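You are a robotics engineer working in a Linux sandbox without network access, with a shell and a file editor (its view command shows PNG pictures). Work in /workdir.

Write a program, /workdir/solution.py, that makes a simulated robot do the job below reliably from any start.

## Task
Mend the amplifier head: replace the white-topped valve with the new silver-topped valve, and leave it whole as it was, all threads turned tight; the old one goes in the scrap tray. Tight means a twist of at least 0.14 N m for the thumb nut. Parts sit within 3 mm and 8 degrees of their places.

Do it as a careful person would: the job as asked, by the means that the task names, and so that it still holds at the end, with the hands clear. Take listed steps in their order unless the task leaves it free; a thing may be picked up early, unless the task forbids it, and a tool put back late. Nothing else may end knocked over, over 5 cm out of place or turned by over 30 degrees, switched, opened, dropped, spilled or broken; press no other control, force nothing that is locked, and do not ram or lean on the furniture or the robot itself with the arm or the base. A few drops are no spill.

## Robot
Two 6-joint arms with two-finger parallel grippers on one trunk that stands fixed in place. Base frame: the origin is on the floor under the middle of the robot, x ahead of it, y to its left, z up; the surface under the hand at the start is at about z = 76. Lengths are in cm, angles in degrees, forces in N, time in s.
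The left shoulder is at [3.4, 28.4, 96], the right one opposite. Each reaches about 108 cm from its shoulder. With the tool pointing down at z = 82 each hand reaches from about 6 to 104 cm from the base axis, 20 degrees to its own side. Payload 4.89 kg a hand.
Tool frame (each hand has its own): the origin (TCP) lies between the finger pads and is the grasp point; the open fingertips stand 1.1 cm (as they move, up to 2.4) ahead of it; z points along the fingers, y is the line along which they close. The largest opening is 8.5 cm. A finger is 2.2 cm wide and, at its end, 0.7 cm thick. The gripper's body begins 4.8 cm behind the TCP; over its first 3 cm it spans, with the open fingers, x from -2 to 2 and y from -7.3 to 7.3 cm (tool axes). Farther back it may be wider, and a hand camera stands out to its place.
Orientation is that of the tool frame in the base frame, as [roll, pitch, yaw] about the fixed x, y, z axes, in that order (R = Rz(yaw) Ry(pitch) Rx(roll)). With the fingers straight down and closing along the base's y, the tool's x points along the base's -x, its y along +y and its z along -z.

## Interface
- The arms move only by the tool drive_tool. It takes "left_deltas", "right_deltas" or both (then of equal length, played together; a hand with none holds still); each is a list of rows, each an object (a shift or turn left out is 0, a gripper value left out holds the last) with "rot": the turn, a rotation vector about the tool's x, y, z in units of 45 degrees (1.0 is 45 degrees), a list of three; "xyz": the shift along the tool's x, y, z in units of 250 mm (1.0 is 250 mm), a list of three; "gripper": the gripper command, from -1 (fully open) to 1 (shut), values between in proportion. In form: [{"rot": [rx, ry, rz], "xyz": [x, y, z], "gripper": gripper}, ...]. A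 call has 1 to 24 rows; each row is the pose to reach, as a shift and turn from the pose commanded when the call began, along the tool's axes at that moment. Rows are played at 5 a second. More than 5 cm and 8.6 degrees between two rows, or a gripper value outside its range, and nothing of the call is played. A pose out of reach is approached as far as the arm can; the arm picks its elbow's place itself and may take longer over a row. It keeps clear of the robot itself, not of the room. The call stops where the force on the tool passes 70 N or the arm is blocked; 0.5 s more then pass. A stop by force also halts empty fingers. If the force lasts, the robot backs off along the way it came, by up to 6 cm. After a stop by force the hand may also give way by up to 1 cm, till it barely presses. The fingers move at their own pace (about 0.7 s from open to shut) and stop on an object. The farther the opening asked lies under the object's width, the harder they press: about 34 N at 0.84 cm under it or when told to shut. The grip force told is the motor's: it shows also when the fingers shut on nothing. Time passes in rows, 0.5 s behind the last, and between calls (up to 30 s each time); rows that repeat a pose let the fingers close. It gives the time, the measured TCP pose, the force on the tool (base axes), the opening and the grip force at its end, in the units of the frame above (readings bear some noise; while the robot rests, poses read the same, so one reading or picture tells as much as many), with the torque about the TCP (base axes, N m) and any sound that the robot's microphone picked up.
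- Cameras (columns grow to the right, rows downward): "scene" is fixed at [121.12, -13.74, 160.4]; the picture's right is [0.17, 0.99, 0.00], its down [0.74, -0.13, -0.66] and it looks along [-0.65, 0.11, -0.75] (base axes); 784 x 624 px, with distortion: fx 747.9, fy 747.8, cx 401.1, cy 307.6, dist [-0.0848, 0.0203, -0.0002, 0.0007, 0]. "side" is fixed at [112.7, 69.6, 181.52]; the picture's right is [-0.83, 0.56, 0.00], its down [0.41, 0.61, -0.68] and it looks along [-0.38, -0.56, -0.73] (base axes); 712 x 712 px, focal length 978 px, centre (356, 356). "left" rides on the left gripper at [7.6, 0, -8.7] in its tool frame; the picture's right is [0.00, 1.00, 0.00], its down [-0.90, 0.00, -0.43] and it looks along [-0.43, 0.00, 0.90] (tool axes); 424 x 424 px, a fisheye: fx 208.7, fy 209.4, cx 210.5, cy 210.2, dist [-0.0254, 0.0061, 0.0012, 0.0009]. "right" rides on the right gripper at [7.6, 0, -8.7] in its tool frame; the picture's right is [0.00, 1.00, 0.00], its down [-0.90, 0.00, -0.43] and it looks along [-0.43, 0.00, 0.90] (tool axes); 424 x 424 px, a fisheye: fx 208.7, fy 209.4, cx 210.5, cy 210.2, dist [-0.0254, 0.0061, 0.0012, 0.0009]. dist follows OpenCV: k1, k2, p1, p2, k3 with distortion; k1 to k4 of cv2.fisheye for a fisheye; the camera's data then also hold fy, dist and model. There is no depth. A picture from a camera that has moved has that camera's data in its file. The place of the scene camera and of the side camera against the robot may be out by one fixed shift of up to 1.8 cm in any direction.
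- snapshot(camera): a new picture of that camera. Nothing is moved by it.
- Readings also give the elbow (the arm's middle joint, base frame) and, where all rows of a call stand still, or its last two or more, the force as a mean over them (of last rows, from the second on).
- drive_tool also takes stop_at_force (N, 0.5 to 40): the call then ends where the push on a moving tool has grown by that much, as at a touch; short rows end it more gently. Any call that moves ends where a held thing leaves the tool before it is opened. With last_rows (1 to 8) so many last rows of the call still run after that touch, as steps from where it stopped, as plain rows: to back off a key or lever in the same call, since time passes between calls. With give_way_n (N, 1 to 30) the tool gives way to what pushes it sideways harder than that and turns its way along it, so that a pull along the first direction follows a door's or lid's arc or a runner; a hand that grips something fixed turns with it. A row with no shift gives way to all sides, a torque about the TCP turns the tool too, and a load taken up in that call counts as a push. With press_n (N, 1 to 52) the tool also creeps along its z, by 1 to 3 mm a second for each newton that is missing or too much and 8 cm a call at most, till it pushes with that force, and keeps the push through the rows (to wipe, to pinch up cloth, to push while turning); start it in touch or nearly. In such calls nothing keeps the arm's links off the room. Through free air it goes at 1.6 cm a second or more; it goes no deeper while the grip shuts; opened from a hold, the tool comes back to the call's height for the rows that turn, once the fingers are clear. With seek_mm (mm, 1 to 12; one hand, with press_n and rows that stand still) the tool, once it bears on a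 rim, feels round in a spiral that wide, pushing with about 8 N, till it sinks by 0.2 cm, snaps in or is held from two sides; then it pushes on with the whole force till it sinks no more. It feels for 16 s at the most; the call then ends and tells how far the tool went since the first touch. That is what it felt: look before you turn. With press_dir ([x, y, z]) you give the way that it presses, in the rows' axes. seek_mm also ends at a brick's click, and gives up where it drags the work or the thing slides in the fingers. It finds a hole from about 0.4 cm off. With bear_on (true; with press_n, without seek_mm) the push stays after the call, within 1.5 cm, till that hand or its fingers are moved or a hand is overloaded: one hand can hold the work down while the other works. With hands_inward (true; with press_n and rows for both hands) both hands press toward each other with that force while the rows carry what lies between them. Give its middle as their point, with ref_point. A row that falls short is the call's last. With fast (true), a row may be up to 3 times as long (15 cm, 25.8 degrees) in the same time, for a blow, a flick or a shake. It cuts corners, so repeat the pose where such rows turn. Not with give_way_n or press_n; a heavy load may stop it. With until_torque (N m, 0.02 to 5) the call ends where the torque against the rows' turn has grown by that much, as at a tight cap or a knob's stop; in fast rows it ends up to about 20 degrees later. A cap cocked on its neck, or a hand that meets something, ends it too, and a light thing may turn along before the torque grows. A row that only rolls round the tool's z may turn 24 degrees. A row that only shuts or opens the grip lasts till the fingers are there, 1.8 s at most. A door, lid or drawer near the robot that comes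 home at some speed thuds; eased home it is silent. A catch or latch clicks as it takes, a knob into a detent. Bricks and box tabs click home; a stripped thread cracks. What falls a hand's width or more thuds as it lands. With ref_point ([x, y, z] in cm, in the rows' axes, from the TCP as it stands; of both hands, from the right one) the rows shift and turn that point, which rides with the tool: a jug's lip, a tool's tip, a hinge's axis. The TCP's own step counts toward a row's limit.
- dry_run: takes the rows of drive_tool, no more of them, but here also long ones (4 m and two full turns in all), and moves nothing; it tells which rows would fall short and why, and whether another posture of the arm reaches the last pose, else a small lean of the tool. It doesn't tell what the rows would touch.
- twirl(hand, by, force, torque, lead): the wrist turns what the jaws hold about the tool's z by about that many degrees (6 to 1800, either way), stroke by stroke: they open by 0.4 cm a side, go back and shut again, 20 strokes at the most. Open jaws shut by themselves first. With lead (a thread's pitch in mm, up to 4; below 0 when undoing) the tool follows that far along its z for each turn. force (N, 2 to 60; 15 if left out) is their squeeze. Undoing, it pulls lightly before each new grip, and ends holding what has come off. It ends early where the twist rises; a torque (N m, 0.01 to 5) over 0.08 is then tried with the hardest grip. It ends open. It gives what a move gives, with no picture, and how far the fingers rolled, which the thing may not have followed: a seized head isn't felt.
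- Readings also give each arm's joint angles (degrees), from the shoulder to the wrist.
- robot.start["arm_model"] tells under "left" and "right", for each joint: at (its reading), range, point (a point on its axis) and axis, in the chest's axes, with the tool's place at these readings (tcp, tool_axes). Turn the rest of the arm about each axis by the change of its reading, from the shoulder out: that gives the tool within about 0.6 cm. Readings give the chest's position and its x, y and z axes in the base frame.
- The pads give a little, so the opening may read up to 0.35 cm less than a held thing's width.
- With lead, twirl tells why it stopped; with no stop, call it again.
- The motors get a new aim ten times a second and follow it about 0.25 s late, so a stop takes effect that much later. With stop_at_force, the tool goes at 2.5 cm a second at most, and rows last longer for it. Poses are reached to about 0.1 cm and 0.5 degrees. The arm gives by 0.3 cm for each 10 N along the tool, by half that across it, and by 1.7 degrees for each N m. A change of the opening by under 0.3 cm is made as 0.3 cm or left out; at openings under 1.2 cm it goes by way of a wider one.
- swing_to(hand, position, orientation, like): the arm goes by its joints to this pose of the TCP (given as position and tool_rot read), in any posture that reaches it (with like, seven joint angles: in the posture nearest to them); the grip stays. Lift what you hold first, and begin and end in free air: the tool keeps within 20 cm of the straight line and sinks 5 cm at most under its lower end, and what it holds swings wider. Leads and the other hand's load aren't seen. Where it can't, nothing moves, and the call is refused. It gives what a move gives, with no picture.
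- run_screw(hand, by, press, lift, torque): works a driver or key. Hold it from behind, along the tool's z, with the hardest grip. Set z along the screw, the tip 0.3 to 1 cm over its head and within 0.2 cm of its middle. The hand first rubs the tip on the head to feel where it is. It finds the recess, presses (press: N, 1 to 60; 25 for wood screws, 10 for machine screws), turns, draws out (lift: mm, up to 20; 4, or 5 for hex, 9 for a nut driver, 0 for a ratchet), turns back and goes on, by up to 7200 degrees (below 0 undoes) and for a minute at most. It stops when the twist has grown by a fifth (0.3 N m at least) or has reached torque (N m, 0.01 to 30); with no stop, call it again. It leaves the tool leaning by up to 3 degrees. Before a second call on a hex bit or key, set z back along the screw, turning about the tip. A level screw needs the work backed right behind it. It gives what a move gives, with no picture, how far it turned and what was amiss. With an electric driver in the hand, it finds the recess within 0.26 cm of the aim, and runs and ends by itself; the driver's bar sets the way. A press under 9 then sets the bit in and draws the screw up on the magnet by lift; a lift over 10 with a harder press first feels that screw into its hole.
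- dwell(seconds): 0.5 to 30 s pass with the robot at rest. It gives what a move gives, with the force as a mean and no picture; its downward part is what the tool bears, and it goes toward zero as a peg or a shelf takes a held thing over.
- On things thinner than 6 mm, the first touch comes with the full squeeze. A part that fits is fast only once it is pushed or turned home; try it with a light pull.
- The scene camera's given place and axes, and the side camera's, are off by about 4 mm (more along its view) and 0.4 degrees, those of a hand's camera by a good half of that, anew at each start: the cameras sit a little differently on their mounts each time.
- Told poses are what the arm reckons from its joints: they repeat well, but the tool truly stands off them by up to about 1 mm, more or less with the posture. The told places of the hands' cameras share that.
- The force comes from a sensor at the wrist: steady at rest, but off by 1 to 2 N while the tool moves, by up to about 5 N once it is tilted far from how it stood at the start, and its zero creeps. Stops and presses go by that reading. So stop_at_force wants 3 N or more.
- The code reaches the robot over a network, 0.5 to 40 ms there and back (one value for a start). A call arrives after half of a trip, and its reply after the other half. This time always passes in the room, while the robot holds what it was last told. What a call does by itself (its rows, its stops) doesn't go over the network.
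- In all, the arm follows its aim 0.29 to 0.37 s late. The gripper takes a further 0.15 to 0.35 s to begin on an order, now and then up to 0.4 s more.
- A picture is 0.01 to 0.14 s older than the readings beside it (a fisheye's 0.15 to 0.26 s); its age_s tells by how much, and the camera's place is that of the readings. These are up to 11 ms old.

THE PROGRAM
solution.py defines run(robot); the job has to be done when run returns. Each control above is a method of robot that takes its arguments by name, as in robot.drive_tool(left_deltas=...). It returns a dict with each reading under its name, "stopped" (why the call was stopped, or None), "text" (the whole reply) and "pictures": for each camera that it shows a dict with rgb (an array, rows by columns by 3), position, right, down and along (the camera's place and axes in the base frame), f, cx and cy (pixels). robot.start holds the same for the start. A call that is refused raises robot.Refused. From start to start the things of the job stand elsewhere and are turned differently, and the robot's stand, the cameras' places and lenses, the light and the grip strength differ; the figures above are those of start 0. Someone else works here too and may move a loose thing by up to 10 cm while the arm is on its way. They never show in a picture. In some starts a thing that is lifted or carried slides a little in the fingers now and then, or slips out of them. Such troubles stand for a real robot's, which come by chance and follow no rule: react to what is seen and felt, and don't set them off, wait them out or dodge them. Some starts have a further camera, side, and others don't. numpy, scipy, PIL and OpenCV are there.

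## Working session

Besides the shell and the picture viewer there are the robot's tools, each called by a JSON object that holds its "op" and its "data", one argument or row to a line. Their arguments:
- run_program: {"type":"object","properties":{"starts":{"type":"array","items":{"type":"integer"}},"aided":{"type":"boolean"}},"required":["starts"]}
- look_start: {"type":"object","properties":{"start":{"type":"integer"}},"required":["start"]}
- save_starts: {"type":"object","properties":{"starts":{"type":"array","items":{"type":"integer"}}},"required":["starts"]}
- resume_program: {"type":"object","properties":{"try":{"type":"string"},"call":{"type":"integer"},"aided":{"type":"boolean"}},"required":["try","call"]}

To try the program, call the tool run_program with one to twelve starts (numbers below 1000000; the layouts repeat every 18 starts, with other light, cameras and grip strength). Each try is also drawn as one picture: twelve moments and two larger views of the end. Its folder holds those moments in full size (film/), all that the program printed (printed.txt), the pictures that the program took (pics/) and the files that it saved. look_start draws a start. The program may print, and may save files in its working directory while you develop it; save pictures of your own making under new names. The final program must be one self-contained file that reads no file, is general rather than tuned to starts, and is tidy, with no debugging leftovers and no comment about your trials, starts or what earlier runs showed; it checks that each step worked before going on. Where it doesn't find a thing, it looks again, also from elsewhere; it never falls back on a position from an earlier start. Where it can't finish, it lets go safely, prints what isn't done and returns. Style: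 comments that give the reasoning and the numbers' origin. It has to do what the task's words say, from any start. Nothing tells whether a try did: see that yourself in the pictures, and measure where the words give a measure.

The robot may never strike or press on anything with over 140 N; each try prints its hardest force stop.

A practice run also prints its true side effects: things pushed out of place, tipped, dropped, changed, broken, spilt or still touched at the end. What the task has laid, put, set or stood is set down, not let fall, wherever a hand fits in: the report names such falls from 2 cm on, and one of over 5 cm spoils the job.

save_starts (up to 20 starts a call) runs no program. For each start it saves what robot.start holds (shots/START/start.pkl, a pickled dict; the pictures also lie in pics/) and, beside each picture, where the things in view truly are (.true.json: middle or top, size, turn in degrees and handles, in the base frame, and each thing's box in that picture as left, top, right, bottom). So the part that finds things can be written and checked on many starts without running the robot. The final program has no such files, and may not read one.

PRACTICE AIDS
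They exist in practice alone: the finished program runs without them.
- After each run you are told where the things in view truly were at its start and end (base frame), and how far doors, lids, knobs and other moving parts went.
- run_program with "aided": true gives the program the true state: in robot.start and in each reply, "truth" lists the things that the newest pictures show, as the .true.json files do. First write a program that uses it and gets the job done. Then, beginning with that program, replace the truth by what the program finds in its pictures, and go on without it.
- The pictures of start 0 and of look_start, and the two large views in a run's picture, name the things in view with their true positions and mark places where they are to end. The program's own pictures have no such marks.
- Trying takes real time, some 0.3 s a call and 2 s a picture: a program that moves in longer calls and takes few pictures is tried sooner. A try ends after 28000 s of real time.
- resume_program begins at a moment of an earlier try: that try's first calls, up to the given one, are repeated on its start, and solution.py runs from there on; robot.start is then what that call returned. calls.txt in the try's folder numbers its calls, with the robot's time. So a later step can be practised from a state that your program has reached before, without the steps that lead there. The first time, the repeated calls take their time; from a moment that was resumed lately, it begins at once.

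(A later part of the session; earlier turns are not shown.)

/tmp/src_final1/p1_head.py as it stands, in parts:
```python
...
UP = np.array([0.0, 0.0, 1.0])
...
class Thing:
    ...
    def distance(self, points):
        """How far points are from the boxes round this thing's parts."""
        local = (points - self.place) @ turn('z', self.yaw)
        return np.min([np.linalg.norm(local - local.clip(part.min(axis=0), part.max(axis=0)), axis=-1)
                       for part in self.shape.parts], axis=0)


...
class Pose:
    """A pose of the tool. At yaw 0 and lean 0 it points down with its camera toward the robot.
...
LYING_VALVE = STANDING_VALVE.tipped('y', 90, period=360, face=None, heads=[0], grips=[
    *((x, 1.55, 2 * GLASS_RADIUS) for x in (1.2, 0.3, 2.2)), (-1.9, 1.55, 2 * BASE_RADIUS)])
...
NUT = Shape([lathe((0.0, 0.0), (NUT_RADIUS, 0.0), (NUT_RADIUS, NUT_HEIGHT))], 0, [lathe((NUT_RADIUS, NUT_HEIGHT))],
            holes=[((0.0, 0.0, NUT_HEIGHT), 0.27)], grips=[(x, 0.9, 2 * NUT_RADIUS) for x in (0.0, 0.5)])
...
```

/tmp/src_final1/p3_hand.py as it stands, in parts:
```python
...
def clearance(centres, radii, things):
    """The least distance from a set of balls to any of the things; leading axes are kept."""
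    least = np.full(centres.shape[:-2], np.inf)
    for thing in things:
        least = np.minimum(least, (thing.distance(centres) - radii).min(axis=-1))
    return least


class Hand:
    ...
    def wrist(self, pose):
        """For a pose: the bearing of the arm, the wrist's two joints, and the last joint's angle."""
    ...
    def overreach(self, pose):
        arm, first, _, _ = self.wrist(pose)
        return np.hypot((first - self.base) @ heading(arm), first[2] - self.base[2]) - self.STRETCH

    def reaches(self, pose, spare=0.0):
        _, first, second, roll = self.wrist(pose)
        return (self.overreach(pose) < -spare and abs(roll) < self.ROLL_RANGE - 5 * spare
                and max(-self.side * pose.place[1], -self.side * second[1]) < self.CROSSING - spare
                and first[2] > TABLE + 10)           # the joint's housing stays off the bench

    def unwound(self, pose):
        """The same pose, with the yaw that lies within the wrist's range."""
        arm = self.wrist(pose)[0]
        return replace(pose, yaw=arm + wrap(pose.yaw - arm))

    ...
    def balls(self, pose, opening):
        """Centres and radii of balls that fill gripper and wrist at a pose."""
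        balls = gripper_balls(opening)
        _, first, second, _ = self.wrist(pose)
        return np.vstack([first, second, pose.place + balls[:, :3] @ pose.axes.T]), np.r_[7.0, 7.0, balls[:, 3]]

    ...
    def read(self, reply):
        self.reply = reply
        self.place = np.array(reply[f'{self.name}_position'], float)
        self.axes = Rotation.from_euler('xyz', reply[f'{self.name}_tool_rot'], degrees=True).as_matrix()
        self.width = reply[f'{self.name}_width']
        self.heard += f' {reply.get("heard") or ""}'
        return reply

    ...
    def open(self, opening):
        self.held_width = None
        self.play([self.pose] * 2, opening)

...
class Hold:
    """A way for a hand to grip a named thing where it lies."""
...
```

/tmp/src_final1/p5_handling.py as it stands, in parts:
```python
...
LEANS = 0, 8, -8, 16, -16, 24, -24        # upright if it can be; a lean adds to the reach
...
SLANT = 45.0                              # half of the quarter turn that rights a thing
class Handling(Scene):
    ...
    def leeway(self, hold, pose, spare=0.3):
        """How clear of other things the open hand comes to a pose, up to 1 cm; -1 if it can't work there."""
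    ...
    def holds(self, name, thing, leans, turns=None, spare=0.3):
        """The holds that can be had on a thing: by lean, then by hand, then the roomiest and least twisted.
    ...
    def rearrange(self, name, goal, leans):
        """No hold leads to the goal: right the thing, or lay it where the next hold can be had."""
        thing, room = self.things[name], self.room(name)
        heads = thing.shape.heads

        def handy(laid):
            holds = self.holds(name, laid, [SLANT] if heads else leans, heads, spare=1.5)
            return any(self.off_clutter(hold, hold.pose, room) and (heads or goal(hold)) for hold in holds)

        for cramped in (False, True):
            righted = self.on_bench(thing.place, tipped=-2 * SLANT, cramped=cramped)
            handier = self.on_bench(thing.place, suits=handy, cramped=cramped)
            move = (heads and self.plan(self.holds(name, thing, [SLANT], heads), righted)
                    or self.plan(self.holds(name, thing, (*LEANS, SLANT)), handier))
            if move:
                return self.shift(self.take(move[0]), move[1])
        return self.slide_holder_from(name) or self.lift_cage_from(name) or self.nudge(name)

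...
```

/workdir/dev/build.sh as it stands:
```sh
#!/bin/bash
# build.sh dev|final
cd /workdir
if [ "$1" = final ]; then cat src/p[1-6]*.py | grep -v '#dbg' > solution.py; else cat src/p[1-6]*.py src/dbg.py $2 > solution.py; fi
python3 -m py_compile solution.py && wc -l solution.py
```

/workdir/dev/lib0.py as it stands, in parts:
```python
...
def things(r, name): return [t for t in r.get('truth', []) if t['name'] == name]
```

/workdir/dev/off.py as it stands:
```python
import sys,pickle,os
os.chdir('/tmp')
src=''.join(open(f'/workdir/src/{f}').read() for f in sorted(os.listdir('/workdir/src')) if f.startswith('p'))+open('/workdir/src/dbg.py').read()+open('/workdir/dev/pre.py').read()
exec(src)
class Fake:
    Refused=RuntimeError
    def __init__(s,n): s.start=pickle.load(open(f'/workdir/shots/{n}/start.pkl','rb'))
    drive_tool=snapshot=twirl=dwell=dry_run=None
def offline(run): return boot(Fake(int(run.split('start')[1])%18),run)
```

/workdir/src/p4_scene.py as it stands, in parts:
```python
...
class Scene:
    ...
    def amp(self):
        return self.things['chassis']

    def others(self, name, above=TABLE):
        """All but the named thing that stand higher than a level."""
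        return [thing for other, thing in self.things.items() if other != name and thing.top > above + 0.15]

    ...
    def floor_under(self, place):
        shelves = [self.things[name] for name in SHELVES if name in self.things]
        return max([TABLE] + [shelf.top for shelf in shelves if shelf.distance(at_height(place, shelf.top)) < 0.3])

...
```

```bash
cd /workdir && tail -22 runs/060_start117/log.txt | cut -c1-200; cat > dev/y4.py <<'EOF'
exec(open('/workdir/dev/off.py').read())
job = offline('060_start117')
print({k: (t.place.round(1), round(t.yaw)) for k, t in job.things.items()})
job.things['new valve'] = Thing(LYING_VALVE, np.array([84.0, 20.9, 76.]), 235.0)
nut = job.things['left nut'] = Thing(NUT, np.array([87.61, 4.61, 76.]), 0.0)
for leans in ([0], LEANS):
    print(leans, [(h.hand.name, round(h.pose.yaw), h.pose.lean) for h in job.holds('left nut', nut, leans)])
for hand in job.hands:
    for yaw in range(-180, 180, 45):
        pose = hand.unwound(Pose(nut.place + UP * 2.55, yaw))
        hold = Hold(hand, 'left nut', nut, pose, 2.2)
        print(hand.name, yaw, round(hand.overreach(pose), 1), round(hand.wrist(pose)[3]), round(job.leeway(hold, pose), 2), hand.reaches(pose, .3), round(float(clearance(*hand.balls(pose, hold.opening), job.others('left nut'))), 2))
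EOF
python3 dev/y4.py
```

```text
 146 [312] l 2x [85.63  3.99 95.2 ] -135 0 err [ 0.09 -0.   -0.03] o=None w=8.52 gf=0.1 f=[0.6, 0.3, -0.2] m=0.0   
 147 [312] snap left
*147 [312]   false nut? [87.61  4.61 76.  ] 0.97 (0.00 0.00 0.00 0.00 0.00 0.00)
*147 [312]   false nut? [87.58  4.77 76.  ] 0.86 (0.00 0.00 0.00 0.00 0.00 0.00)
*147 [312] confirm ((NUT [87.61  4.61 76.  ] 0.00 0.97) (NUT_ON_RIM [87.58  4.77 76.  ] 92.80 0.86))
*147 [312]   truth left nut [87.61  4.61 76.  ] 0.00 (([87.5  4.5 76.5] -125.00 0))
*147 [312] Traceback (most recent call last):
  File "solution.py", line 1758, in run
    job.bring('left nut', job.on_bench(job.amp.point([x, y, 0]), cramped=True), job.set_down, [0])
    ~~~~~~~~~^^^^^^^^^^^^^^^^^^^^^^^^^^^^^^^^^^^^^^^^^^^^^^^^^^^^^^^^^^^^^^^^^^^^^^^^^^^^^^^^^^^^^
  File "solution.py", line 1283, in bring
    self.rearrange(name, goal, leans)
    ~~~~~~~~~~~~~~^^^^^^^^^^^^^^^^^^^
  File "solution.py", line 1306, in rearrange
    return self.slide_holder_from(name) or self.lift_cage_from(name) or self.nudge(name)
                                                                        ~~~~~~~~~~^^^^^^
  File "solution.py", line 1354, in nudge
    raise Trouble(f'the {name} lies where the fingers do not fit')
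<run_path>.Trouble: the left nut lies where the fingers do not fit

 148 [314] r 2x [ 48. -45. 110.] 0 0 err [-0.01  0.07  0.03] o=8.5 w=8.52 gf=0.0 f=[0.5, 0.1, -0.6] m=-0.01   
 149 [319] l 21x [ 48.  45. 110.] 0 0 err [ 0.23 -0.02  0.27] o=8.5 w=8.52 gf=0.0 f=[0.3, 0.0, -0.1] m=-0.01   
{'chassis': (array([78.5, -5. , 76. ]), 90), 'cage': (array([78.5, -5. , 81. ]), 90), 'right transformer': (array([ 79.8, -15.1,  81. ]), 90), 'right stud': (array([ 78.5, -10.4,  81. ]), 90), 'right nut': (array([ 78.5, -10.4,  89. ]), 0), 'left transformer': (array([79.8,  5.2, 81. ]), 90), 'left stud': (array([78.5,  0.5, 81. ]), 90), 'left nut': (array([78.5,  0.5, 89. ]), 0), 'holder': (array([76.8, 15.5, 76. ]), 71), 'tray': (array([ 83.2, -27.8,  76. ]), 92)}
[0] []
(0, 8, -8, 16, -16, 24, -24) []
right -180 2.6 158 -1.0 False 0.86
right -135 2.6 -157 -1.0 False -0.53
right -90 2.6 -112 -1.0 False -2.0
right -45 2.6 -67 -1.0 False -0.22
right 0 2.6 -22 -1.0 False -1.4
right 45 2.6 23 -1.0 False -1.58
right 90 2.6 68 -1.0 False -2.0
right 135 2.6 113 -1.0 False -0.22
left -180 -1.7 -164 -1.0 False 0.86
left -135 -1.7 -119 -0.53 True -0.53
left -90 -1.7 -74 -2.0 True -2.0
left -45 -1.7 -29 -0.22 True -0.22
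left 0 -1.7 16 -1.4 True -1.4
left 45 -1.7 61 -1.58 True -1.58
left 90 -1.7 106 -2.0 True -2.0
left 135 -1.7 151 -0.22 True -0.22
```

View /workdir/runs/060_start117/map.png

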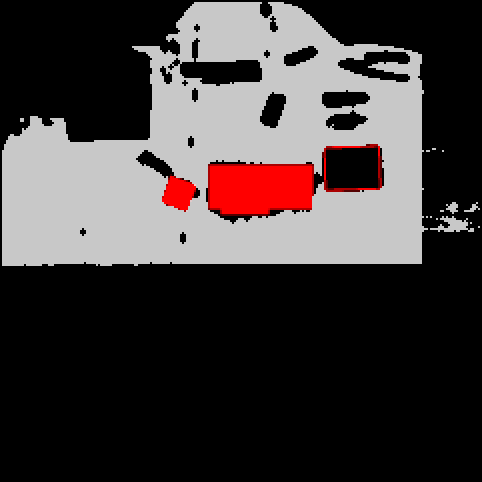

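```bash
cd /workdir && cat > dev/y5.py <<'EOF'
exec(open('/workdir/dev/off.py').read())
for run in ('060_start117', '060_start119', '060_start126'):
    job = offline(run)
    job.things.pop('left nut')
    print(run, job.amp.place)
    for x in np.arange(14, -14, -2.0):
        row = ''
        for y in np.arange(20, -21, -2.0):
            p = job.amp.place + [x, y, 0]
            p[2] = job.floor_under(p)
            nut = Thing(NUT, p)
            if min(t.distance(nut.points + UP * 0.3).min() for t in job.things.values()) == 0: row += '#'; continue
            if next(job.holds('left nut', nut, (*LEANS, SLANT)), None): row += '.'
            elif next(job.holds('left nut', nut, (*LEANS, SLANT), range(0, 360, 15)), None): row += '+'
            else: row += 'x'
        print(f'{x:5.0f} {row}')
EOF
time python3 dev/y5.py
```

```text
060_start117 [78.51 -4.98 76.  ]
   14 .....................
   12 .....................
   10 ..................###
    8 ....+xx...xx+++..+#x.
    6 ....#############x#..
    4 ...#...xxxx.xx...##..
    2 ##.#........##...##x.
    0 ####........##...####
   -2 #######.....##...####
   -4 ##+#.............#...
   -6 ##..#############....
   -8 .....................
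  -10 .....................
  -12 .....................
060_start119 [83.5  -5.02 76.  ]
   14 ....+xxxxxx+.........
   12 .....x.xx............
   10 ...+xxxxxxx+...+...##
    8 ....xxxxxxxxxxxx+..##
    6 ....#############...#
    4 #..#...xxxxxxx...#..#
    2 #..#........##...#..#
    0 #..#....#...##...#..#
   -2 #..####.....##...#..#
   -4 #..#.............#...
   -6 ....#############....
   -8 .....................
  -10 .....................
  -12 .....................
060_start126 [73.48 -0.07 76.  ]
   14 .....................
   12 .....................
   10 .....................
    8 ......+..............
    6 #...#############...#
    4 #..#...xx...xx...#..#
    2 ##.#........##...#..#
    0 ##.#....#...##...#..#
   -2 ##.####.....##...#..#
   -4 ...#.............#..#
   -6 ....#############....
   -8 .....................
  -10 .....................
  -12 .....................
real	1m36.454s
user	1m35.413s
sys	0m0.054s
```

```bash
cd /workdir && python3 - <<'EOF'
p='src/p5_handling.py'; s=open(p).read()
def rep(a,b):
    global s
    assert s.count(a)==1,(a,s.count(a)); s=s.replace(a,b)
rep("""        heads = thing.shape.heads

""","""        heads = thing.shape.heads
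        finer = None if thing.shape.period else range(0, 360, 15)        # a round thing may be taken from any side

""")
rep("self.holds(name, thing, (*LEANS, SLANT)), handier)","self.holds(name, thing, (*LEANS, SLANT), finer), handier)")
open(p,'w').write(s)
EOF
dev/build.sh dev
```

```text
1751 solution.py
```

{"op": "run_program", "data": {
  "starts": [132,133,134,135,136,137,138,139,140,141,142,143],
  "aided": false
}}

```text
start 132: the program ran to its end; ended at 1094 s after 438 calls; force stops 0; side effects: none; picture: runs/061_start132/film.png
truly, at the start (base frame, cm): valve cage middle [63.5, 0.0, 85.0], turned -90.0 degrees; silver-topped valve middle [63.5, 2.2, 84.2], turned -90.0 degrees; silver-topped valve middle [70.0, 29.0, 77.6], turned -145.0 degrees; thumb nut middle [63.5, 5.4, 89.5], turned -90.0 degrees; thumb nut middle [63.5, -5.4, 89.5], turned -90.0 degrees; white-topped valve middle [63.5, -2.2, 84.2], turned -90.0 degrees; scrap top [55.8, -26.4, 76.4], turned -74.0 degrees; scrap tray middle [55.8, -26.4, 77.4], turned -74.0 degrees; valve holder middle [64.0, 23.5, 77.0], turned -90.0 degrees; amp head middle [62.8, 0.0, 83.1], turned -90.0 degrees
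truly, at the end (base frame, cm): valve cage middle [63.5, -0.1, 85.0], turned -90.0 degrees; silver-topped valve middle [63.5, 2.2, 84.2], turned -90.0 degrees; silver-topped valve middle [63.5, -2.2, 84.2], turned 174.0 degrees; thumb nut middle [63.5, 5.4, 89.5], turned -57.0 degrees; thumb nut middle [63.5, -5.4, 89.5], turned -119.0 degrees; white-topped valve middle [56.1, -26.8, 77.9], turned 2.0 degrees; scrap top [55.8, -26.4, 76.4], turned -74.0 degrees; scrap tray middle [55.8, -26.4, 77.4], turned -74.0 degrees; valve holder middle [64.0, 23.5, 77.0], turned -90.0 degrees
Done: the new valve is home, the old one is in the tray, and both nuts are tight.

start 133: the program ran to its end; ended at 1034 s after 435 calls; force stops 0; side effects: none; picture: runs/061_start133/film.png
truly, at the start (base frame, cm): valve cage middle [63.5, 0.0, 85.0], turned -90.0 degrees; silver-topped valve middle [63.5, 2.2, 84.2], turned -90.0 degrees; silver-topped valve middle [53.4, 23.0, 77.5], turned 172.0 degrees; thumb nut middle [63.5, 5.4, 89.5], turned -90.0 degrees; thumb nut middle [63.5, -5.4, 89.5], turned -90.0 degrees; white-topped valve middle [63.5, -2.2, 84.2], turned -90.0 degrees; scrap top [69.6, -28.9, 76.4], turned -87.0 degrees; valve holder middle [59.8, 26.5, 77.0], turned -95.0 degrees; amp head middle [62.8, 0.0, 83.1], turned -90.0 degrees; scrap tray middle [69.6, -28.9, 77.4], turned -87.0 degrees
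truly, at the end (base frame, cm): valve cage middle [63.6, 0.1, 85.0], turned -90.0 degrees; silver-topped valve middle [63.5, 2.2, 84.2], turned -90.0 degrees; silver-topped valve middle [63.5, -2.2, 84.2], turned -17.0 degrees; thumb nut middle [63.5, 5.4, 89.5], turned -48.0 degrees; thumb nut middle [63.5, -5.4, 89.5], turned -118.0 degrees; white-topped valve middle [68.9, -29.5, 77.9], turned -175.0 degrees; scrap top [69.6, -28.9, 76.4], turned -87.0 degrees; valve holder middle [59.8, 26.5, 77.0], turned -95.0 degrees; scrap tray middle [69.6, -28.9, 77.4], turned -87.0 degrees
Done: the new valve is home, the old one is in the tray, and both nuts are tight.

start 134: the program ran to its end; ended at 1168 s after 465 calls; force stops 0; side effects: none; picture: runs/061_start134/film.png
truly, at the start (base frame, cm): valve cage middle [78.5, -5.0, 85.0], turned -90.0 degrees; silver-topped valve middle [78.5, -2.8, 84.2], turned -90.0 degrees; silver-topped valve middle [70.6, 14.4, 77.6], turned 157.0 degrees; thumb nut middle [78.5, 0.4, 89.5], turned -90.0 degrees; thumb nut middle [78.5, -10.4, 89.5], turned -90.0 degrees; white-topped valve middle [78.5, -7.2, 84.2], turned -90.0 degrees; scrap top [77.0, -31.3, 76.4], turned -71.0 degrees
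truly, at the end (base frame, cm): valve cage middle [78.5, -5.0, 85.0], turned -90.0 degrees; silver-topped valve middle [78.5, -2.8, 84.2], turned -90.0 degrees; silver-topped valve middle [78.5, -7.2, 84.2], turned 102.0 degrees; thumb nut middle [78.5, 0.4, 89.5], turned -61.0 degrees; thumb nut middle [78.5, -10.4, 89.5], turned -129.0 degrees; white-topped valve middle [76.3, -32.0, 77.9], turned -159.0 degrees; scrap top [77.0, -31.3, 76.4], turned -71.0 degrees
truly, parts that move: amp volume knob turns from 0 (shut) to 300 (open) degrees: 0 at the start, 0 to 0 on the way, 0 at the end
Done: the new valve is home, the old one is in the tray, and both nuts are tight.

start 135: the program ran to its end; ended at 1073 s after 430 calls; force stops 0; side effects: none; picture: runs/061_start135/film.png
truly, at the start (base frame, cm): valve cage middle [78.5, -5.0, 85.0], turned -90.0 degrees; silver-topped valve middle [78.5, -2.8, 84.2], turned -90.0 degrees; silver-topped valve middle [84.1, 20.7, 77.6], turned -179.0 degrees; thumb nut middle [78.5, 0.4, 89.5], turned -90.0 degrees; thumb nut middle [78.5, -10.4, 89.5], turned -90.0 degrees; white-topped valve middle [78.5, -7.2, 84.2], turned -90.0 degrees; scrap top [82.9, -27.8, 76.4], turned -88.0 degrees; valve holder middle [76.7, 15.4, 77.0], turned -110.0 degrees
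truly, at the end (base frame, cm): valve cage middle [78.4, -4.9, 85.0], turned -90.0 degrees; silver-topped valve middle [78.5, -2.8, 84.2], turned -90.0 degrees; silver-topped valve middle [78.5, -7.2, 84.2], turned 0.0 degrees; thumb nut middle [78.5, 0.4, 89.5], turned -140.0 degrees; thumb nut middle [78.5, -10.4, 89.5], turned -113.0 degrees; white-topped valve middle [83.7, -28.0, 78.0], turned -7.0 degrees; scrap top [82.9, -27.8, 76.4], turned -88.0 degrees
Done: the new valve is home, the old one is in the tray, and both nuts are tight.

start 136: the program ran to its end; ended at 1025 s after 432 calls; force stops 0; side effects: none; picture: runs/061_start136/film.png
truly, at the start (base frame, cm): valve cage middle [78.5, 5.0, 85.0], turned -90.0 degrees; silver-topped valve middle [78.5, 7.2, 84.2], turned -90.0 degrees; silver-topped valve middle [80.9, 25.4, 77.5], turned -171.0 degrees; thumb nut middle [78.5, 10.4, 89.5], turned -90.0 degrees; thumb nut middle [78.5, -0.4, 89.5], turned -90.0 degrees; white-topped valve middle [78.5, 2.8, 84.2], turned -90.0 degrees; scrap top [75.5, -22.1, 76.4], turned -87.0 degrees; valve holder middle [76.4, 31.1, 77.0], turned -105.0 degrees; amp head middle [77.8, 5.0, 83.1], turned -90.0 degrees; scrap tray middle [75.5, -22.1, 77.4], turned -87.0 degrees
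truly, at the end (base frame, cm): valve cage middle [78.5, 5.0, 85.0], turned -90.0 degrees; silver-topped valve middle [78.5, 7.2, 84.2], turned -90.0 degrees; silver-topped valve middle [78.5, 2.8, 84.2], turned -135.0 degrees; thumb nut middle [78.5, 10.4, 89.5], turned -112.0 degrees; thumb nut middle [78.5, -0.4, 89.5], turned 176.0 degrees; white-topped valve middle [73.0, -22.6, 78.0], turned -165.0 degrees; scrap top [75.4, -22.1, 76.4], turned -88.0 degrees
Done: the new valve is home, the old one is in the tray, and both nuts are tight.

start 137: the program ran to its end; ended at 1115 s after 453 calls; force stops 0; side effects: none; picture: runs/061_start137/film.png
truly, at the start (base frame, cm): valve cage middle [83.5, -5.0, 85.0], turned -90.0 degrees; silver-topped valve middle [83.5, -2.8, 84.2], turned -90.0 degrees; silver-topped valve middle [75.3, 17.6, 77.5], turned -165.0 degrees; thumb nut middle [83.5, 0.4, 89.5], turned -90.0 degrees; thumb nut middle [83.5, -10.4, 89.5], turned -90.0 degrees; white-topped valve middle [83.5, -7.2, 84.2], turned -90.0 degrees; scrap top [88.7, -31.6, 76.4], turned -81.0 degrees
truly, at the end (base frame, cm): valve cage middle [83.5, -5.0, 85.0], turned -90.0 degrees; silver-topped valve middle [83.5, -2.8, 84.2], turned -90.0 degrees; silver-topped valve middle [83.5, -7.2, 84.2], turned -16.0 degrees; thumb nut middle [83.5, 0.4, 89.5], turned -138.0 degrees; thumb nut middle [83.5, -10.4, 89.5], turned -86.0 degrees; white-topped valve middle [88.0, -31.8, 77.9], turned -173.0 degrees; scrap top [88.7, -31.6, 76.4], turned -81.0 degrees
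truly, parts that move: amp tone knob turns from 0 (shut) to 300 (open) degrees: 150 at the start, 150 to 150 on the way, 150 at the end; polisher switch turns from -24 (shut) to 24 (open) degrees: -24 at the start, -24 to -24 on the way, -24 at the end
Done: the new valve is home, the old one is in the tray, and both nuts are tight.

start 138: the program ran to its end; ended at 989 s after 417 calls; force stops 0; side effects: none; picture: runs/061_start138/film.png
truly, at the start (base frame, cm): valve cage middle [68.5, 10.0, 85.0], turned -90.0 degrees; silver-topped valve middle [68.5, 12.2, 84.2], turned -90.0 degrees; silver-topped valve middle [70.5, 42.0, 77.6], turned 136.0 degrees; thumb nut middle [68.5, 15.4, 89.5], turned -90.0 degrees; thumb nut middle [68.5, 4.6, 89.5], turned -90.0 degrees; white-topped valve middle [68.5, 7.8, 84.2], turned -90.0 degrees; scrap top [62.7, -17.8, 76.4], turned -62.0 degrees; scrap tray middle [62.7, -17.8, 77.4], turned -62.0 degrees; valve holder middle [69.0, 33.5, 77.0], turned -90.0 degrees; amp head middle [67.8, 10.0, 83.1], turned -90.0 degrees
truly, at the end (base frame, cm): valve cage middle [68.4, 9.9, 85.0], turned -90.0 degrees; silver-topped valve middle [68.5, 12.2, 84.2], turned -90.0 degrees; silver-topped valve middle [68.5, 7.8, 84.2], turned -166.0 degrees; thumb nut middle [68.5, 15.4, 89.5], turned -140.0 degrees; thumb nut middle [68.5, 4.6, 89.5], turned -109.0 degrees; white-topped valve middle [62.2, -17.4, 78.0], turned -161.0 degrees; scrap top [62.7, -17.8, 76.4], turned -62.0 degrees; valve holder middle [69.0, 33.5, 77.0], turned -90.0 degrees
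Done: the new valve is home, the old one is in the tray, and both nuts are tight.

start 139: the program ran to its end; ended at 1018 s after 414 calls; force stops 0; side effects: none; picture: runs/061_start139/film.png
truly, at the start (base frame, cm): valve cage middle [68.5, 5.0, 85.0], turned -90.0 degrees; silver-topped valve middle [68.5, 7.2, 84.2], turned -90.0 degrees; silver-topped valve middle [64.1, 37.6, 77.6], turned 127.0 degrees; thumb nut middle [68.5, 10.4, 89.5], turned -90.0 degrees; thumb nut middle [68.5, -0.4, 89.5], turned -90.0 degrees; white-topped valve middle [68.5, 2.8, 84.2], turned -90.0 degrees; scrap top [64.7, -19.4, 76.4], turned -60.0 degrees; scrap tray middle [64.7, -19.4, 77.4], turned -60.0 degrees; cross screwdriver middle [85.0, -21.0, 77.5], turned -82.0 degrees; amp head middle [67.8, 5.0, 83.1], turned -90.0 degrees
truly, at the end (base frame, cm): valve cage middle [68.5, 5.0, 85.0], turned -90.0 degrees; silver-topped valve middle [68.5, 7.2, 84.2], turned -90.0 degrees; silver-topped valve middle [68.5, 2.8, 84.2], turned 111.0 degrees; thumb nut middle [68.5, 10.4, 89.5], turned -63.0 degrees; thumb nut middle [68.5, -0.4, 89.5], turned -100.0 degrees; white-topped valve middle [65.1, -19.9, 78.0], turned 3.0 degrees; scrap top [64.7, -19.4, 76.4], turned -60.0 degrees; valve holder middle [68.5, 28.4, 77.0], turned -85.0 degrees
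Done: the new valve is home, the old one is in the tray, and both nuts are tight.

start 140: the program ran to its end; ended at 1070 s after 431 calls; force stops 0; side effects: none; picture: runs/061_start140/film.png
truly, at the start (base frame, cm): valve cage middle [83.5, 0.0, 85.0], turned -90.0 degrees; silver-topped valve middle [83.5, 2.2, 84.2], turned -90.0 degrees; silver-topped valve middle [85.0, 30.1, 77.6], turned 66.0 degrees; thumb nut middle [83.5, 5.4, 89.5], turned -90.0 degrees; thumb nut middle [83.5, -5.4, 89.5], turned -90.0 degrees; white-topped valve middle [83.5, -2.2, 84.2], turned -90.0 degrees; scrap top [79.6, -27.9, 76.4], turned -80.0 degrees; scrap tray middle [79.6, -27.9, 77.4], turned -80.0 degrees
truly, at the end (base frame, cm): valve cage middle [83.4, -0.1, 85.0], turned -90.0 degrees; silver-topped valve middle [83.5, 2.2, 84.2], turned -90.0 degrees; silver-topped valve middle [83.5, -2.2, 84.2], turned -73.0 degrees; thumb nut middle [83.5, 5.4, 89.5], turned -64.0 degrees; thumb nut middle [83.5, -5.4, 89.5], turned -125.0 degrees; white-topped valve middle [79.5, -28.5, 78.0], turned -157.0 degrees; scrap top [79.6, -27.9, 76.4], turned -80.0 degrees
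Done: the new valve is home, the old one is in the tray, and both nuts are tight.

start 141: the program ran to its end; ended at 1351 s after 555 calls; force stops 0; side effects: va holder was pushed out of place; picture: runs/061_start141/film.png
truly, at the start (base frame, cm): valve cage middle [73.5, -5.0, 85.0], turned -90.0 degrees; silver-topped valve middle [73.5, -2.8, 84.2], turned -90.0 degrees; silver-topped valve middle [68.9, 18.4, 77.5], turned 158.0 degrees; thumb nut middle [73.5, 0.4, 89.5], turned -90.0 degrees; thumb nut middle [73.5, -10.4, 89.5], turned -90.0 degrees; white-topped valve middle [73.5, -7.2, 84.2], turned -90.0 degrees; scrap top [73.4, -30.2, 76.4], turned -91.0 degrees; scrap tray middle [73.4, -30.2, 77.4], turned -91.0 degrees; cross screwdriver middle [90.0, -31.0, 77.5], turned -82.0 degrees; amp head middle [72.8, -5.0, 83.1], turned -90.0 degrees
truly, at the end (base frame, cm): valve cage middle [73.5, -5.0, 85.0], turned -91.0 degrees; silver-topped valve middle [73.5, -2.8, 84.2], turned -90.0 degrees; silver-topped valve middle [73.5, -7.2, 84.2], turned -106.0 degrees; thumb nut middle [73.5, 0.4, 89.5], turned -51.0 degrees; thumb nut middle [73.5, -10.4, 89.5], turned -67.0 degrees; white-topped valve middle [73.7, -30.8, 78.0], turned -6.0 degrees; scrap top [73.4, -30.2, 76.4], turned -91.0 degrees; scrap tray middle [73.4, -30.2, 77.4], turned -91.0 degrees
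truly, parts that move: amp volume knob turns from 0 (shut) to 300 (open) degrees: 0 at the start, 0 to 0 on the way, 0 at the end; tuner button slides from 0 (shut) to 2 (open) mm: -0 at the start, -0 to -0 on the way, -0 at the end; amp gain knob turns from 0 (shut) to 300 (open) degrees: 90 at the start, 90 to 90 on the way, 90 at the end; amp tone knob turns from 0 (shut) to 300 (open) degrees: 150 at the start, 150 to 150 on the way, 150 at the end
Done: the new valve is home, the old one is in the tray, and both nuts are tight.

start 142: the program ran to its end; ended at 1257 s after 507 calls; force stops 0; side effects: none; picture: runs/061_start142/film.png
truly, at the start (base frame, cm): valve cage middle [73.5, -5.0, 85.0], turned -90.0 degrees; silver-topped valve middle [73.5, -2.8, 84.2], turned -90.0 degrees; silver-topped valve middle [63.8, 13.2, 77.5], turned -135.0 degrees; thumb nut middle [73.5, 0.4, 89.5], turned -90.0 degrees; thumb nut middle [73.5, -10.4, 89.5], turned -90.0 degrees; white-topped valve middle [73.5, -7.2, 84.2], turned -90.0 degrees; scrap top [66.1, -31.6, 76.4], turned -120.0 degrees; scrap tray middle [66.1, -31.6, 77.4], turned -120.0 degrees
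truly, at the end (base frame, cm): valve cage middle [73.5, -5.0, 85.0], turned -90.0 degrees; silver-topped valve middle [73.5, -2.8, 84.2], turned -90.0 degrees; silver-topped valve middle [73.5, -7.2, 84.2], turned -75.0 degrees; thumb nut middle [73.5, 0.4, 89.5], turned -141.0 degrees; thumb nut middle [73.5, -10.4, 89.5], turned -118.0 degrees; white-topped valve middle [66.0, -32.0, 78.0], turned -67.0 degrees; scrap top [66.1, -31.6, 76.4], turned -120.0 degrees; scrap tray middle [66.1, -31.6, 77.4], turned -120.0 degrees
truly, parts that move: amp volume knob turns from 0 (shut) to 300 (open) degrees: 0 at the start, 0 to 0 on the way, 0 at the end; amp tone knob turns from 0 (shut) to 300 (open) degrees: 150 at the start, 150 to 150 on the way, 150 at the end
Done: the new valve is home, the old one is in the tray, and both nuts are tight.

start 143: the program ran to its end; ended at 1027 s after 427 calls; force stops 0; side effects: none; picture: runs/061_start143/film.png
truly, at the start (base frame, cm): valve cage middle [63.5, -5.0, 85.0], turned -90.0 degrees; silver-topped valve middle [63.5, -2.8, 84.2], turned -90.0 degrees; silver-topped valve middle [63.2, 25.4, 77.6], turned -51.0 degrees; thumb nut middle [63.5, 0.4, 89.5], turned -90.0 degrees; thumb nut middle [63.5, -10.4, 89.5], turned -90.0 degrees; white-topped valve middle [63.5, -7.2, 84.2], turned -90.0 degrees; scrap top [66.3, -33.7, 76.4], turned -77.0 degrees; valve holder middle [64.0, 18.5, 77.0], turned -90.0 degrees; scrap tray middle [66.3, -33.7, 77.4], turned -77.0 degrees; amp head middle [62.8, -5.0, 83.1], turned -90.0 degrees; cross screwdriver middle [80.0, -31.0, 77.5], turned -82.0 degrees
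truly, at the end (base frame, cm): valve cage middle [63.5, -5.0, 85.0], turned -90.0 degrees; silver-topped valve middle [63.5, -2.8, 84.2], turned -90.0 degrees; silver-topped valve middle [63.5, -7.2, 84.2], turned -79.0 degrees; thumb nut middle [63.5, 0.4, 89.5], turned -139.0 degrees; thumb nut middle [63.5, -10.4, 89.5], turned -107.0 degrees; white-topped valve middle [66.4, -34.2, 78.0], turned -78.0 degrees; scrap top [66.3, -33.7, 76.4], turned -77.0 degrees; scrap tray middle [66.3, -33.7, 77.4], turned -77.0 degrees
truly, parts that move: polisher switch turns from -24 (shut) to 24 (open) degrees: -24 at the start, -24 to -24 on the way, -24 at the end
Done: the new valve is home, the old one is in the tray, and both nuts are tight.
```

```bash
cd /workdir && dev/lg 061_start141 220 | grep -v "truth\|felt\|mount\|touch" | sed -n 1,75p; echo; grep -n "LOST\|again\|nudge\|holder" runs/061_start1*/log.txt | grep -v start141 | cut -c1-190
```

```text
*0 [0] STEP find the amplifier
*54 [97] edge 19.85
*54 [97] STEP find the new valve
*58 [104] find new valve ((LYING_VALVE [72.25  1.11 89.  ] 265.65 0.49) (LYING_VALVE [69.05 18.65 76.  ] 254.96 0.74) (STANDING_VALVE [69.29 18.13 76.  ] 0.00 0.71) (STANDING_VALVE [70.15 21.57 76.  ] 0.00 0.68))
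*64 [115] confirm ((LYING_VALVE [69.05 18.54 76.  ] 435.36 0.78) (STANDING_VALVE [67.43 17.37 76.  ] 0.00 0.36))
*64 [115] STEP undo the left nut
!73 [140] l [73.49  0.24 91.58] o=None w=3.28 gf=0.0 f=[-0.5, -0.9, -0.2] m=-0.01 by=-120 fingers rolled=-120.00 strokes=2 
!104 [239] l [73.49  0.25 92.59] o=None w=2.16 gf=44.1 f=[0.3, -0.9, -1.1] m=-0.01 by=-900 fingers rolled=-360.00 strokes=3 it has come off its thread and is still held
*106 [240] carry left nut left [73.49  0.25 92.59] -> [74.78  5.09 88.7 ] 89.78 0.00 lowest max 91.64 7
*111 [250] set down [-0.03 -0.    0.03]
*114 [254] STEP undo the right nut
!125 [285] r [ 73.51 -10.44  91.54] o=None w=3.28 gf=0.0 f=[0.0, 0.4, 0.0] m=0.0 by=-120 fingers rolled=-120.00 strokes=2 
!156 [389] r [ 73.46 -10.38  92.59] o=None w=2.04 gf=43.0 f=[0.4, -0.2, -0.5] m=0.0 by=-900 fingers rolled=-360.00 strokes=3 it has come off its thread and is still held
*158 [390] carry right nut right [ 73.46 -10.38  92.59] -> [ 74.7  -15.21  87.7 ] 89.78 0.00 lowest max 91.64 12
*163 [399] set down [ 0.01 -0.05  0.04]
*166 [403] STEP take the cage off
*186 [444] carry cage left [73.44 -5.05 88.5 ] -> [86.   4.5 83.5] -90.22 0.00 lowest max 92.70 13
*191 [457] set down [0.06 0.02 0.02]
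*194 [460] STEP put the old valve in the scrap tray
*199 [471] white -1=190.30 1=9.85
*202 [476] find tray ((TRAY [ 73.35 -30.13  76.  ] 89.07 0.89))
*208 [485] confirm ((TRAY [ 73.33 -30.04  76.  ] 89.26 0.92))
*214 [496] carry old valve right [73.46 -7.75 87.27] -> [ 73.33 -33.04  79.28] -89.98 60.00 lowest max 83.70 42
!215 [499] r 4x [73.46 -7.75 88.77] 90 -24 err [ 0.03  0.02 -0.  ] o=None w=2.83 gf=43.7 f=[0.7, 0.3, 0.6] m=0.07  heard=pop 
*220 [510] tray from the hand [ 73.33 -30.04  76.  ] [ 73.4  -30.06  76.  ] 89.20 0.50
*222 [516] set down [ 0.03 -0.02  0.28]
*229 [527] STEP push the new valve home
*234 [536] take new valve [69.05 18.54 76.  ] 75.36 -> [69.04 18.36 76.  ] 76.49 0.77 left 75.36 0
*238 [543] carry new valve left [68.59 16.51 79.14] -> [69.21 29.59 79.14] 15.36 0.00 lowest max 81.20 10
*243 [551] set down [-0.09 -0.1   4.84]
*243 [551] carry new valve left [69.12 29.49 83.98] -> [78.77 13.94 79.14] -163.51 0.00 lowest max 81.20 27
*249 [563] set down [-0.11 -0.41  2.53]
*257 [573] take new valve [76.95 13.4  76.  ] -163.51 -> [78.09 13.81 76.  ] -139.82 0.41 left -163.51 0
*257 [573] again new valve the new valve is not where it was
*261 [577] find new valve ((LYING_VALVE [87.61  7.02 84.  ] 80.74 0.48) (LYING_VALVE [81.37 15.66 76.  ] 34.27 0.74) (LYING_VALVE [90.49  4.76 76.  ] 265.64 0.54) (STANDING_VALVE [79.98 15.18 76.  ] 0.00 0.74))
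*267 [587] confirm ((LYING_VALVE [81.24 15.75 76.  ] 31.61 0.00) (STANDING_VALVE [80.31 15.84 76.  ] 0.00 0.54))
*275 [607] confirm ((LYING_VALVE [88.56  6.38 76.  ] 447.83 0.00) (STANDING_VALVE [89.11  9.37 76.  ] 0.00 0.44))
*283 [629] confirm ((LYING_VALVE [85.82  1.99 84.  ] 267.75 0.00) (STANDING_VALVE [87.25  3.15 84.  ] 0.00 0.34))
*286 [632] find new valve ((LYING_VALVE [76.33  7.25 86.15] 195.24 0.47) (LYING_VALVE [81.21 15.9  76.  ] 29.95 0.77) (STANDING_VALVE [81.41 15.42 76.  ] 0.00 0.71))
*292 [641] confirm ((LYING_VALVE [81.23 15.74 76.  ] 32.00 0.00) (STANDING_VALVE [80.99 15.45 76.  ] 0.00 0.55))
*300 [661] confirm ((LYING_VALVE [77.    4.85 86.15] 353.24 0.34) (STANDING_VALVE [81.02 13.01 86.15] 0.00 0.26))
*303 [666] find new valve ((LYING_VALVE [83.03 16.04 76.  ] 40.05 0.55) (STANDING_VALVE [77.77 15.14 76.  ] 0.00 0.71))
*309 [678] confirm ((LYING_VALVE [81.35 15.69 76.  ] 32.73 0.67) (STANDING_VALVE [80.37 15.14 76.  ] 0.00 0.47))
*313 [686] take new valve [81.35 15.69 76.  ] -327.27 -> [82.36 16.27 76.  ] -333.55 0.61 left 32.73 0
*317 [693] carry new valve left [84.33 17.25 79.16] -> [90.78 16.95 79.16] 122.73 0.00 lowest max 86.20 15
*322 [706] set down [-0.01 -0.04  0.03]
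*330 [716] take new valve [91.97 15.09 76.  ] -237.27 -> [91.7 13.5 76. ] 118.98 0.76 left 122.73 45.00
*330 [716] again new valve the new valve is not where it was
*335 [728] find new valve ((LYING_VALVE [76.97  7.26 86.15] 195.86 0.49) (LYING_VALVE [91.77 13.42 76.  ] 116.72 0.78) (STANDING_VALVE [92.97 12.74 76.  ] 0.00 0.72) (STANDING_VALVE [91.34 15.91 76.  ] 0.00 0.65))
*343 [753] confirm ((LYING_VALVE [91.79 13.47 76.  ] 117.45 0.76) (STANDING_VALVE [92.65 13.31 76.  ] 0.00 0.52))
*348 [764] take new valve [91.79 13.47 76.  ] -242.55 -> [91.78 13.38 76.  ] -241.85 0.76 left 117.45 45.00
*352 [772] carry new valve left [90.68 15.45 78.69] -> [88.08 15.59 82.34] -32.55 -45.00 lowest max 86.95 27
*358 [788] set down [ 0.02 -0.01 -0.2 ]
*365 [799] find new valve ((LYING_VALVE [77.05  7.01 86.15] 193.28 0.51) (LYING_VALVE [88.31 12.19 76.  ] 95.84 0.53) (STANDING_VALVE [89.07 14.94 76.  ] 0.00 0.85))
*373 [823] confirm ((LYING_VALVE [88.3  13.62 76.  ] 278.45 0.00) (STANDING_VALVE [89.04 14.91 76.  ] 0.00 0.86))
*378 [832] take new valve [89.04 14.91 76.  ] -315.00 -> [89.1 15.  76. ] -315.00 0.87 left 45.00 0
*382 [839] carry new valve left [89.1  15.   83.21] -> [73.41 -7.42 87.41] 89.55 0.00 lowest max 83.70 40
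*389 [860] valve seek [-0.01  0.14  0.5 ]
!390 [862] l 10x [73.4  -7.28 87.91] 90 -0 err [ 0.05  0.1  -0.13] o=None w=2.73 gf=43.6 f=[-3.4, 5.0, 29.3] m=0.0 press_n=29.00 heard=snap 
*390 [862] valve pushed [0.04 0.24 0.37] snap
*394 [868] STEP put the cage on
*400 [877] take cage [86.   4.5 76. ] 89.78 -> [86.78  3.88 76.  ] 264.27 0.85 left -90.22 0
*404 [886] carry cage left [86.78  3.88 83.5 ] -> [73.42 -5.22 88.5 ] -90.45 0.00 lowest max 92.70 13
*410 [906] cage seek [ 0.11 -0.08  1.09]
*410 [906] carry cage left [73.53 -5.3  89.59] -> [89.  13.5 83.5] -65.73 0.00 lowest max 92.70 18
*415 [918] set down [ 0.01 -0.02  1.1 ]
*418 [922] again cage the cage does not go down over the valves and the studs
*423 [926] take cage [89.  13.5 76. ] 114.27 -> [88.95 13.49 76.  ] 113.95 0.91 left -65.73 0
*427 [934] carry cage left [88.95 13.49 83.5 ] -> [73.42 -5.22 88.5 ] -90.45 0.00 lowest max 92.70 18
*441 [970] cage end right -0.01
*447 [985] cage end left 0.01
*447 [985] STEP tighten the left nut
*453 [994] take left nut [74.78  5.09 86.15] 276.58 -> [74.75  4.95 86.15] 276.58 0.92 left -83.42 0
*457 [1001] carry left nut left [74.75  4.95 88.7 ] -> [73.47  0.18 92.75] -90.00 0.00 lowest max 91.64 6
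!465 [1041] l [73.48  0.28 92.09] o=None w=3.13 gf=0.0 f=[-0.1, -1.3, -0.6] m=0.0 torque=0.22 by=280 fingers rolled=280.00 strokes=3 

runs/061_start132/log.txt:207:*188 [444] LOST right [ 63.57  -0.07 100.2 ] 3.44
runs/061_start132/log.txt:208:*188 [444] again cage it has slipped out of the fingers
runs/061_start132/log.txt:335:!296 [662] l 4x [63.63 -2.3  88.42] 90 -0 err [-0.11  0.22 -0.88] o=None w=2.8 gf=43.6 f=[0.1, 0.7, 1.1] m=0.01 press_n=10 seek_mm=5 the left tool went since th
runs/061_start132/log.txt:394:!345 [762] l 4x [63.62  5.34 92.71] -90 -0 err [-0.09 -0.05 -0.58] o=None w=2.16 gf=43.8 f=[-0.1, 0.1, 0.8] m=0.0 press_n=6 seek_mm=4 the left tool went since t
runs/061_start133/log.txt:267:*239 [514] LOST left [52.68 20.95 84.54] 0.00
runs/061_start133/log.txt:268:*239 [514] again new valve it has slipped out of the fingers
runs/061_start133/log.txt:358:!313 [653] l 4x [63.43 -0.07 89.77] 90 -0 err [ 0.11 -0.03 -1.26] o=None w=5.56 gf=33.5 f=[0.1, -0.8, 1.0] m=0.02 press_n=10 seek_mm=5 the left tool went since 
runs/061_start134/log.txt:286:*255 [558] again new valve the new valve is not where it was
runs/061_start135/log.txt:438:!389 [911] r 4x [ 78.52 -10.27  92.7 ] -90 -0 err [-0.02 -0.14 -0.6 ] o=None w=2.16 gf=42.9 f=[0.3, -1.7, 1.3] m=-0.02 press_n=6 seek_mm=4 the right tool went s
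runs/061_start136/log.txt:442:!391 [874] r 4x [78.5  -0.6  92.65] 90 -0 err [ 0.01  0.18 -0.57] o=None w=2.04 gf=33.8 f=[1.1, 0.2, 0.1] m=0.01 press_n=6 seek_mm=4 the right tool went since t
runs/061_start137/log.txt:178:*161 [376] LOST right [ 84.81 -15.17  89.29] 0.00
runs/061_start137/log.txt:179:*161 [376] again right nut
runs/061_start137/log.txt:467:!412 [960] r 4x [ 83.6  -10.55  92.52] 90 -0 err [-0.08  0.06 -0.46] o=None w=2.04 gf=32.9 f=[0.7, 0.0, 1.2] m=-0.03 press_n=6 seek_mm=4 the right tool went sin
runs/061_start138/log.txt:307:!273 [565] l 4x [68.36  7.77 88.45] 90 -0 err [ 0.04  0.06 -0.86] o=None w=2.76 gf=42.9 f=[0.1, -0.2, 1.5] m=0.0 press_n=10 seek_mm=5 the left tool went since t
runs/061_start138/log.txt:332:!293 [604] l 4x [68.39  9.98 89.94] -90 0 err [ 0.04  0.11 -1.18] o=None w=5.56 gf=42.7 f=[-0.9, -0.3, 1.8] m=-0.01 press_n=10 seek_mm=5 the left tool went sinc
runs/061_start138/log.txt:424:!375 [840] r 4x [68.61  4.65 92.67] 90 0 err [-0.07 -0.09 -0.6 ] o=None w=2.16 gf=42.7 f=[0.7, -0.5, 2.0] m=-0.02 press_n=6 seek_mm=4 the right tool went since 
runs/061_start139/log.txt:362:!319 [684] l 4x [68.56 10.35 92.66] -90 -0 err [-0.11  0.01 -0.52] o=None w=2.16 gf=38.3 f=[0.0, 0.3, 0.6] m=0.02 press_n=6 seek_mm=4 the left tool went since t
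runs/061_start142/log.txt:337:*298 [643] again cage the cage is not where it was
runs/061_start142/log.txt:364:*321 [703] LOST left [93.91  2.91 88.38] 4.56
runs/061_start142/log.txt:365:*321 [703] again cage it has slipped out of the fingers
runs/061_start142/log.txt:420:!370 [819] l 4x [73.34 -4.68 89.88] 89 16 err [ 0.12  0.   -1.29] o=None w=5.56 gf=39.7 f=[1.0, 0.3, 0.9] m=0.01 press_n=10 seek_mm=5 the left tool went since t
runs/061_start142/log.txt:472:!413 [916] l 4x [73.44  0.31 92.56] -90 -0 err [ 0.06 -0.05 -0.5 ] o=None w=2.04 gf=40.0 f=[-0.1, 0.7, 0.8] m=-0.03 press_n=6 seek_mm=4 the left tool went since
runs/061_start142/log.txt:530:!466 [1101] r 4x [ 73.71 -10.38  92.69] -90 0 err [-0.22 -0.12 -0.59] o=None w=2.16 gf=39.5 f=[-0.1, -0.4, 1.1] m=0.02 press_n=6 seek_mm=4 the right tool went s
runs/061_start143/log.txt:304:!270 [569] l 4x [63.63 -7.31 88.4 ] 90 0 err [-0.14  0.32 -0.85] o=None w=2.75 gf=39.1 f=[-0.7, 0.5, 1.4] m=0.04 press_n=10 seek_mm=5 the left tool went since t
runs/061_start143/log.txt:329:!290 [608] l 4x [63.6  -5.08 89.85] 90 -0 err [-0.11  0.06 -1.16] o=None w=5.57 gf=39.0 f=[-0.7, 1.1, 1.2] m=0.03 press_n=10 seek_mm=5 the left tool went since 
runs/061_start143/log.txt:381:!333 [700] l 4x [63.66  0.33 92.65] -90 -0 err [-0.17 -0.07 -0.57] o=None w=2.05 gf=39.0 f=[-0.6, -0.2, 1.3] m=0.04 press_n=6 seek_mm=4 the left tool went since
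runs/061_start143/log.txt:439:!386 [876] r 4x [ 63.3  -10.43  92.71] -90 -0 err [ 0.18 -0.1  -0.58] o=None w=2.11 gf=39.5 f=[-0.2, 0.6, 1.0] m=0.01 press_n=6 seek_mm=4 the right tool went si
```

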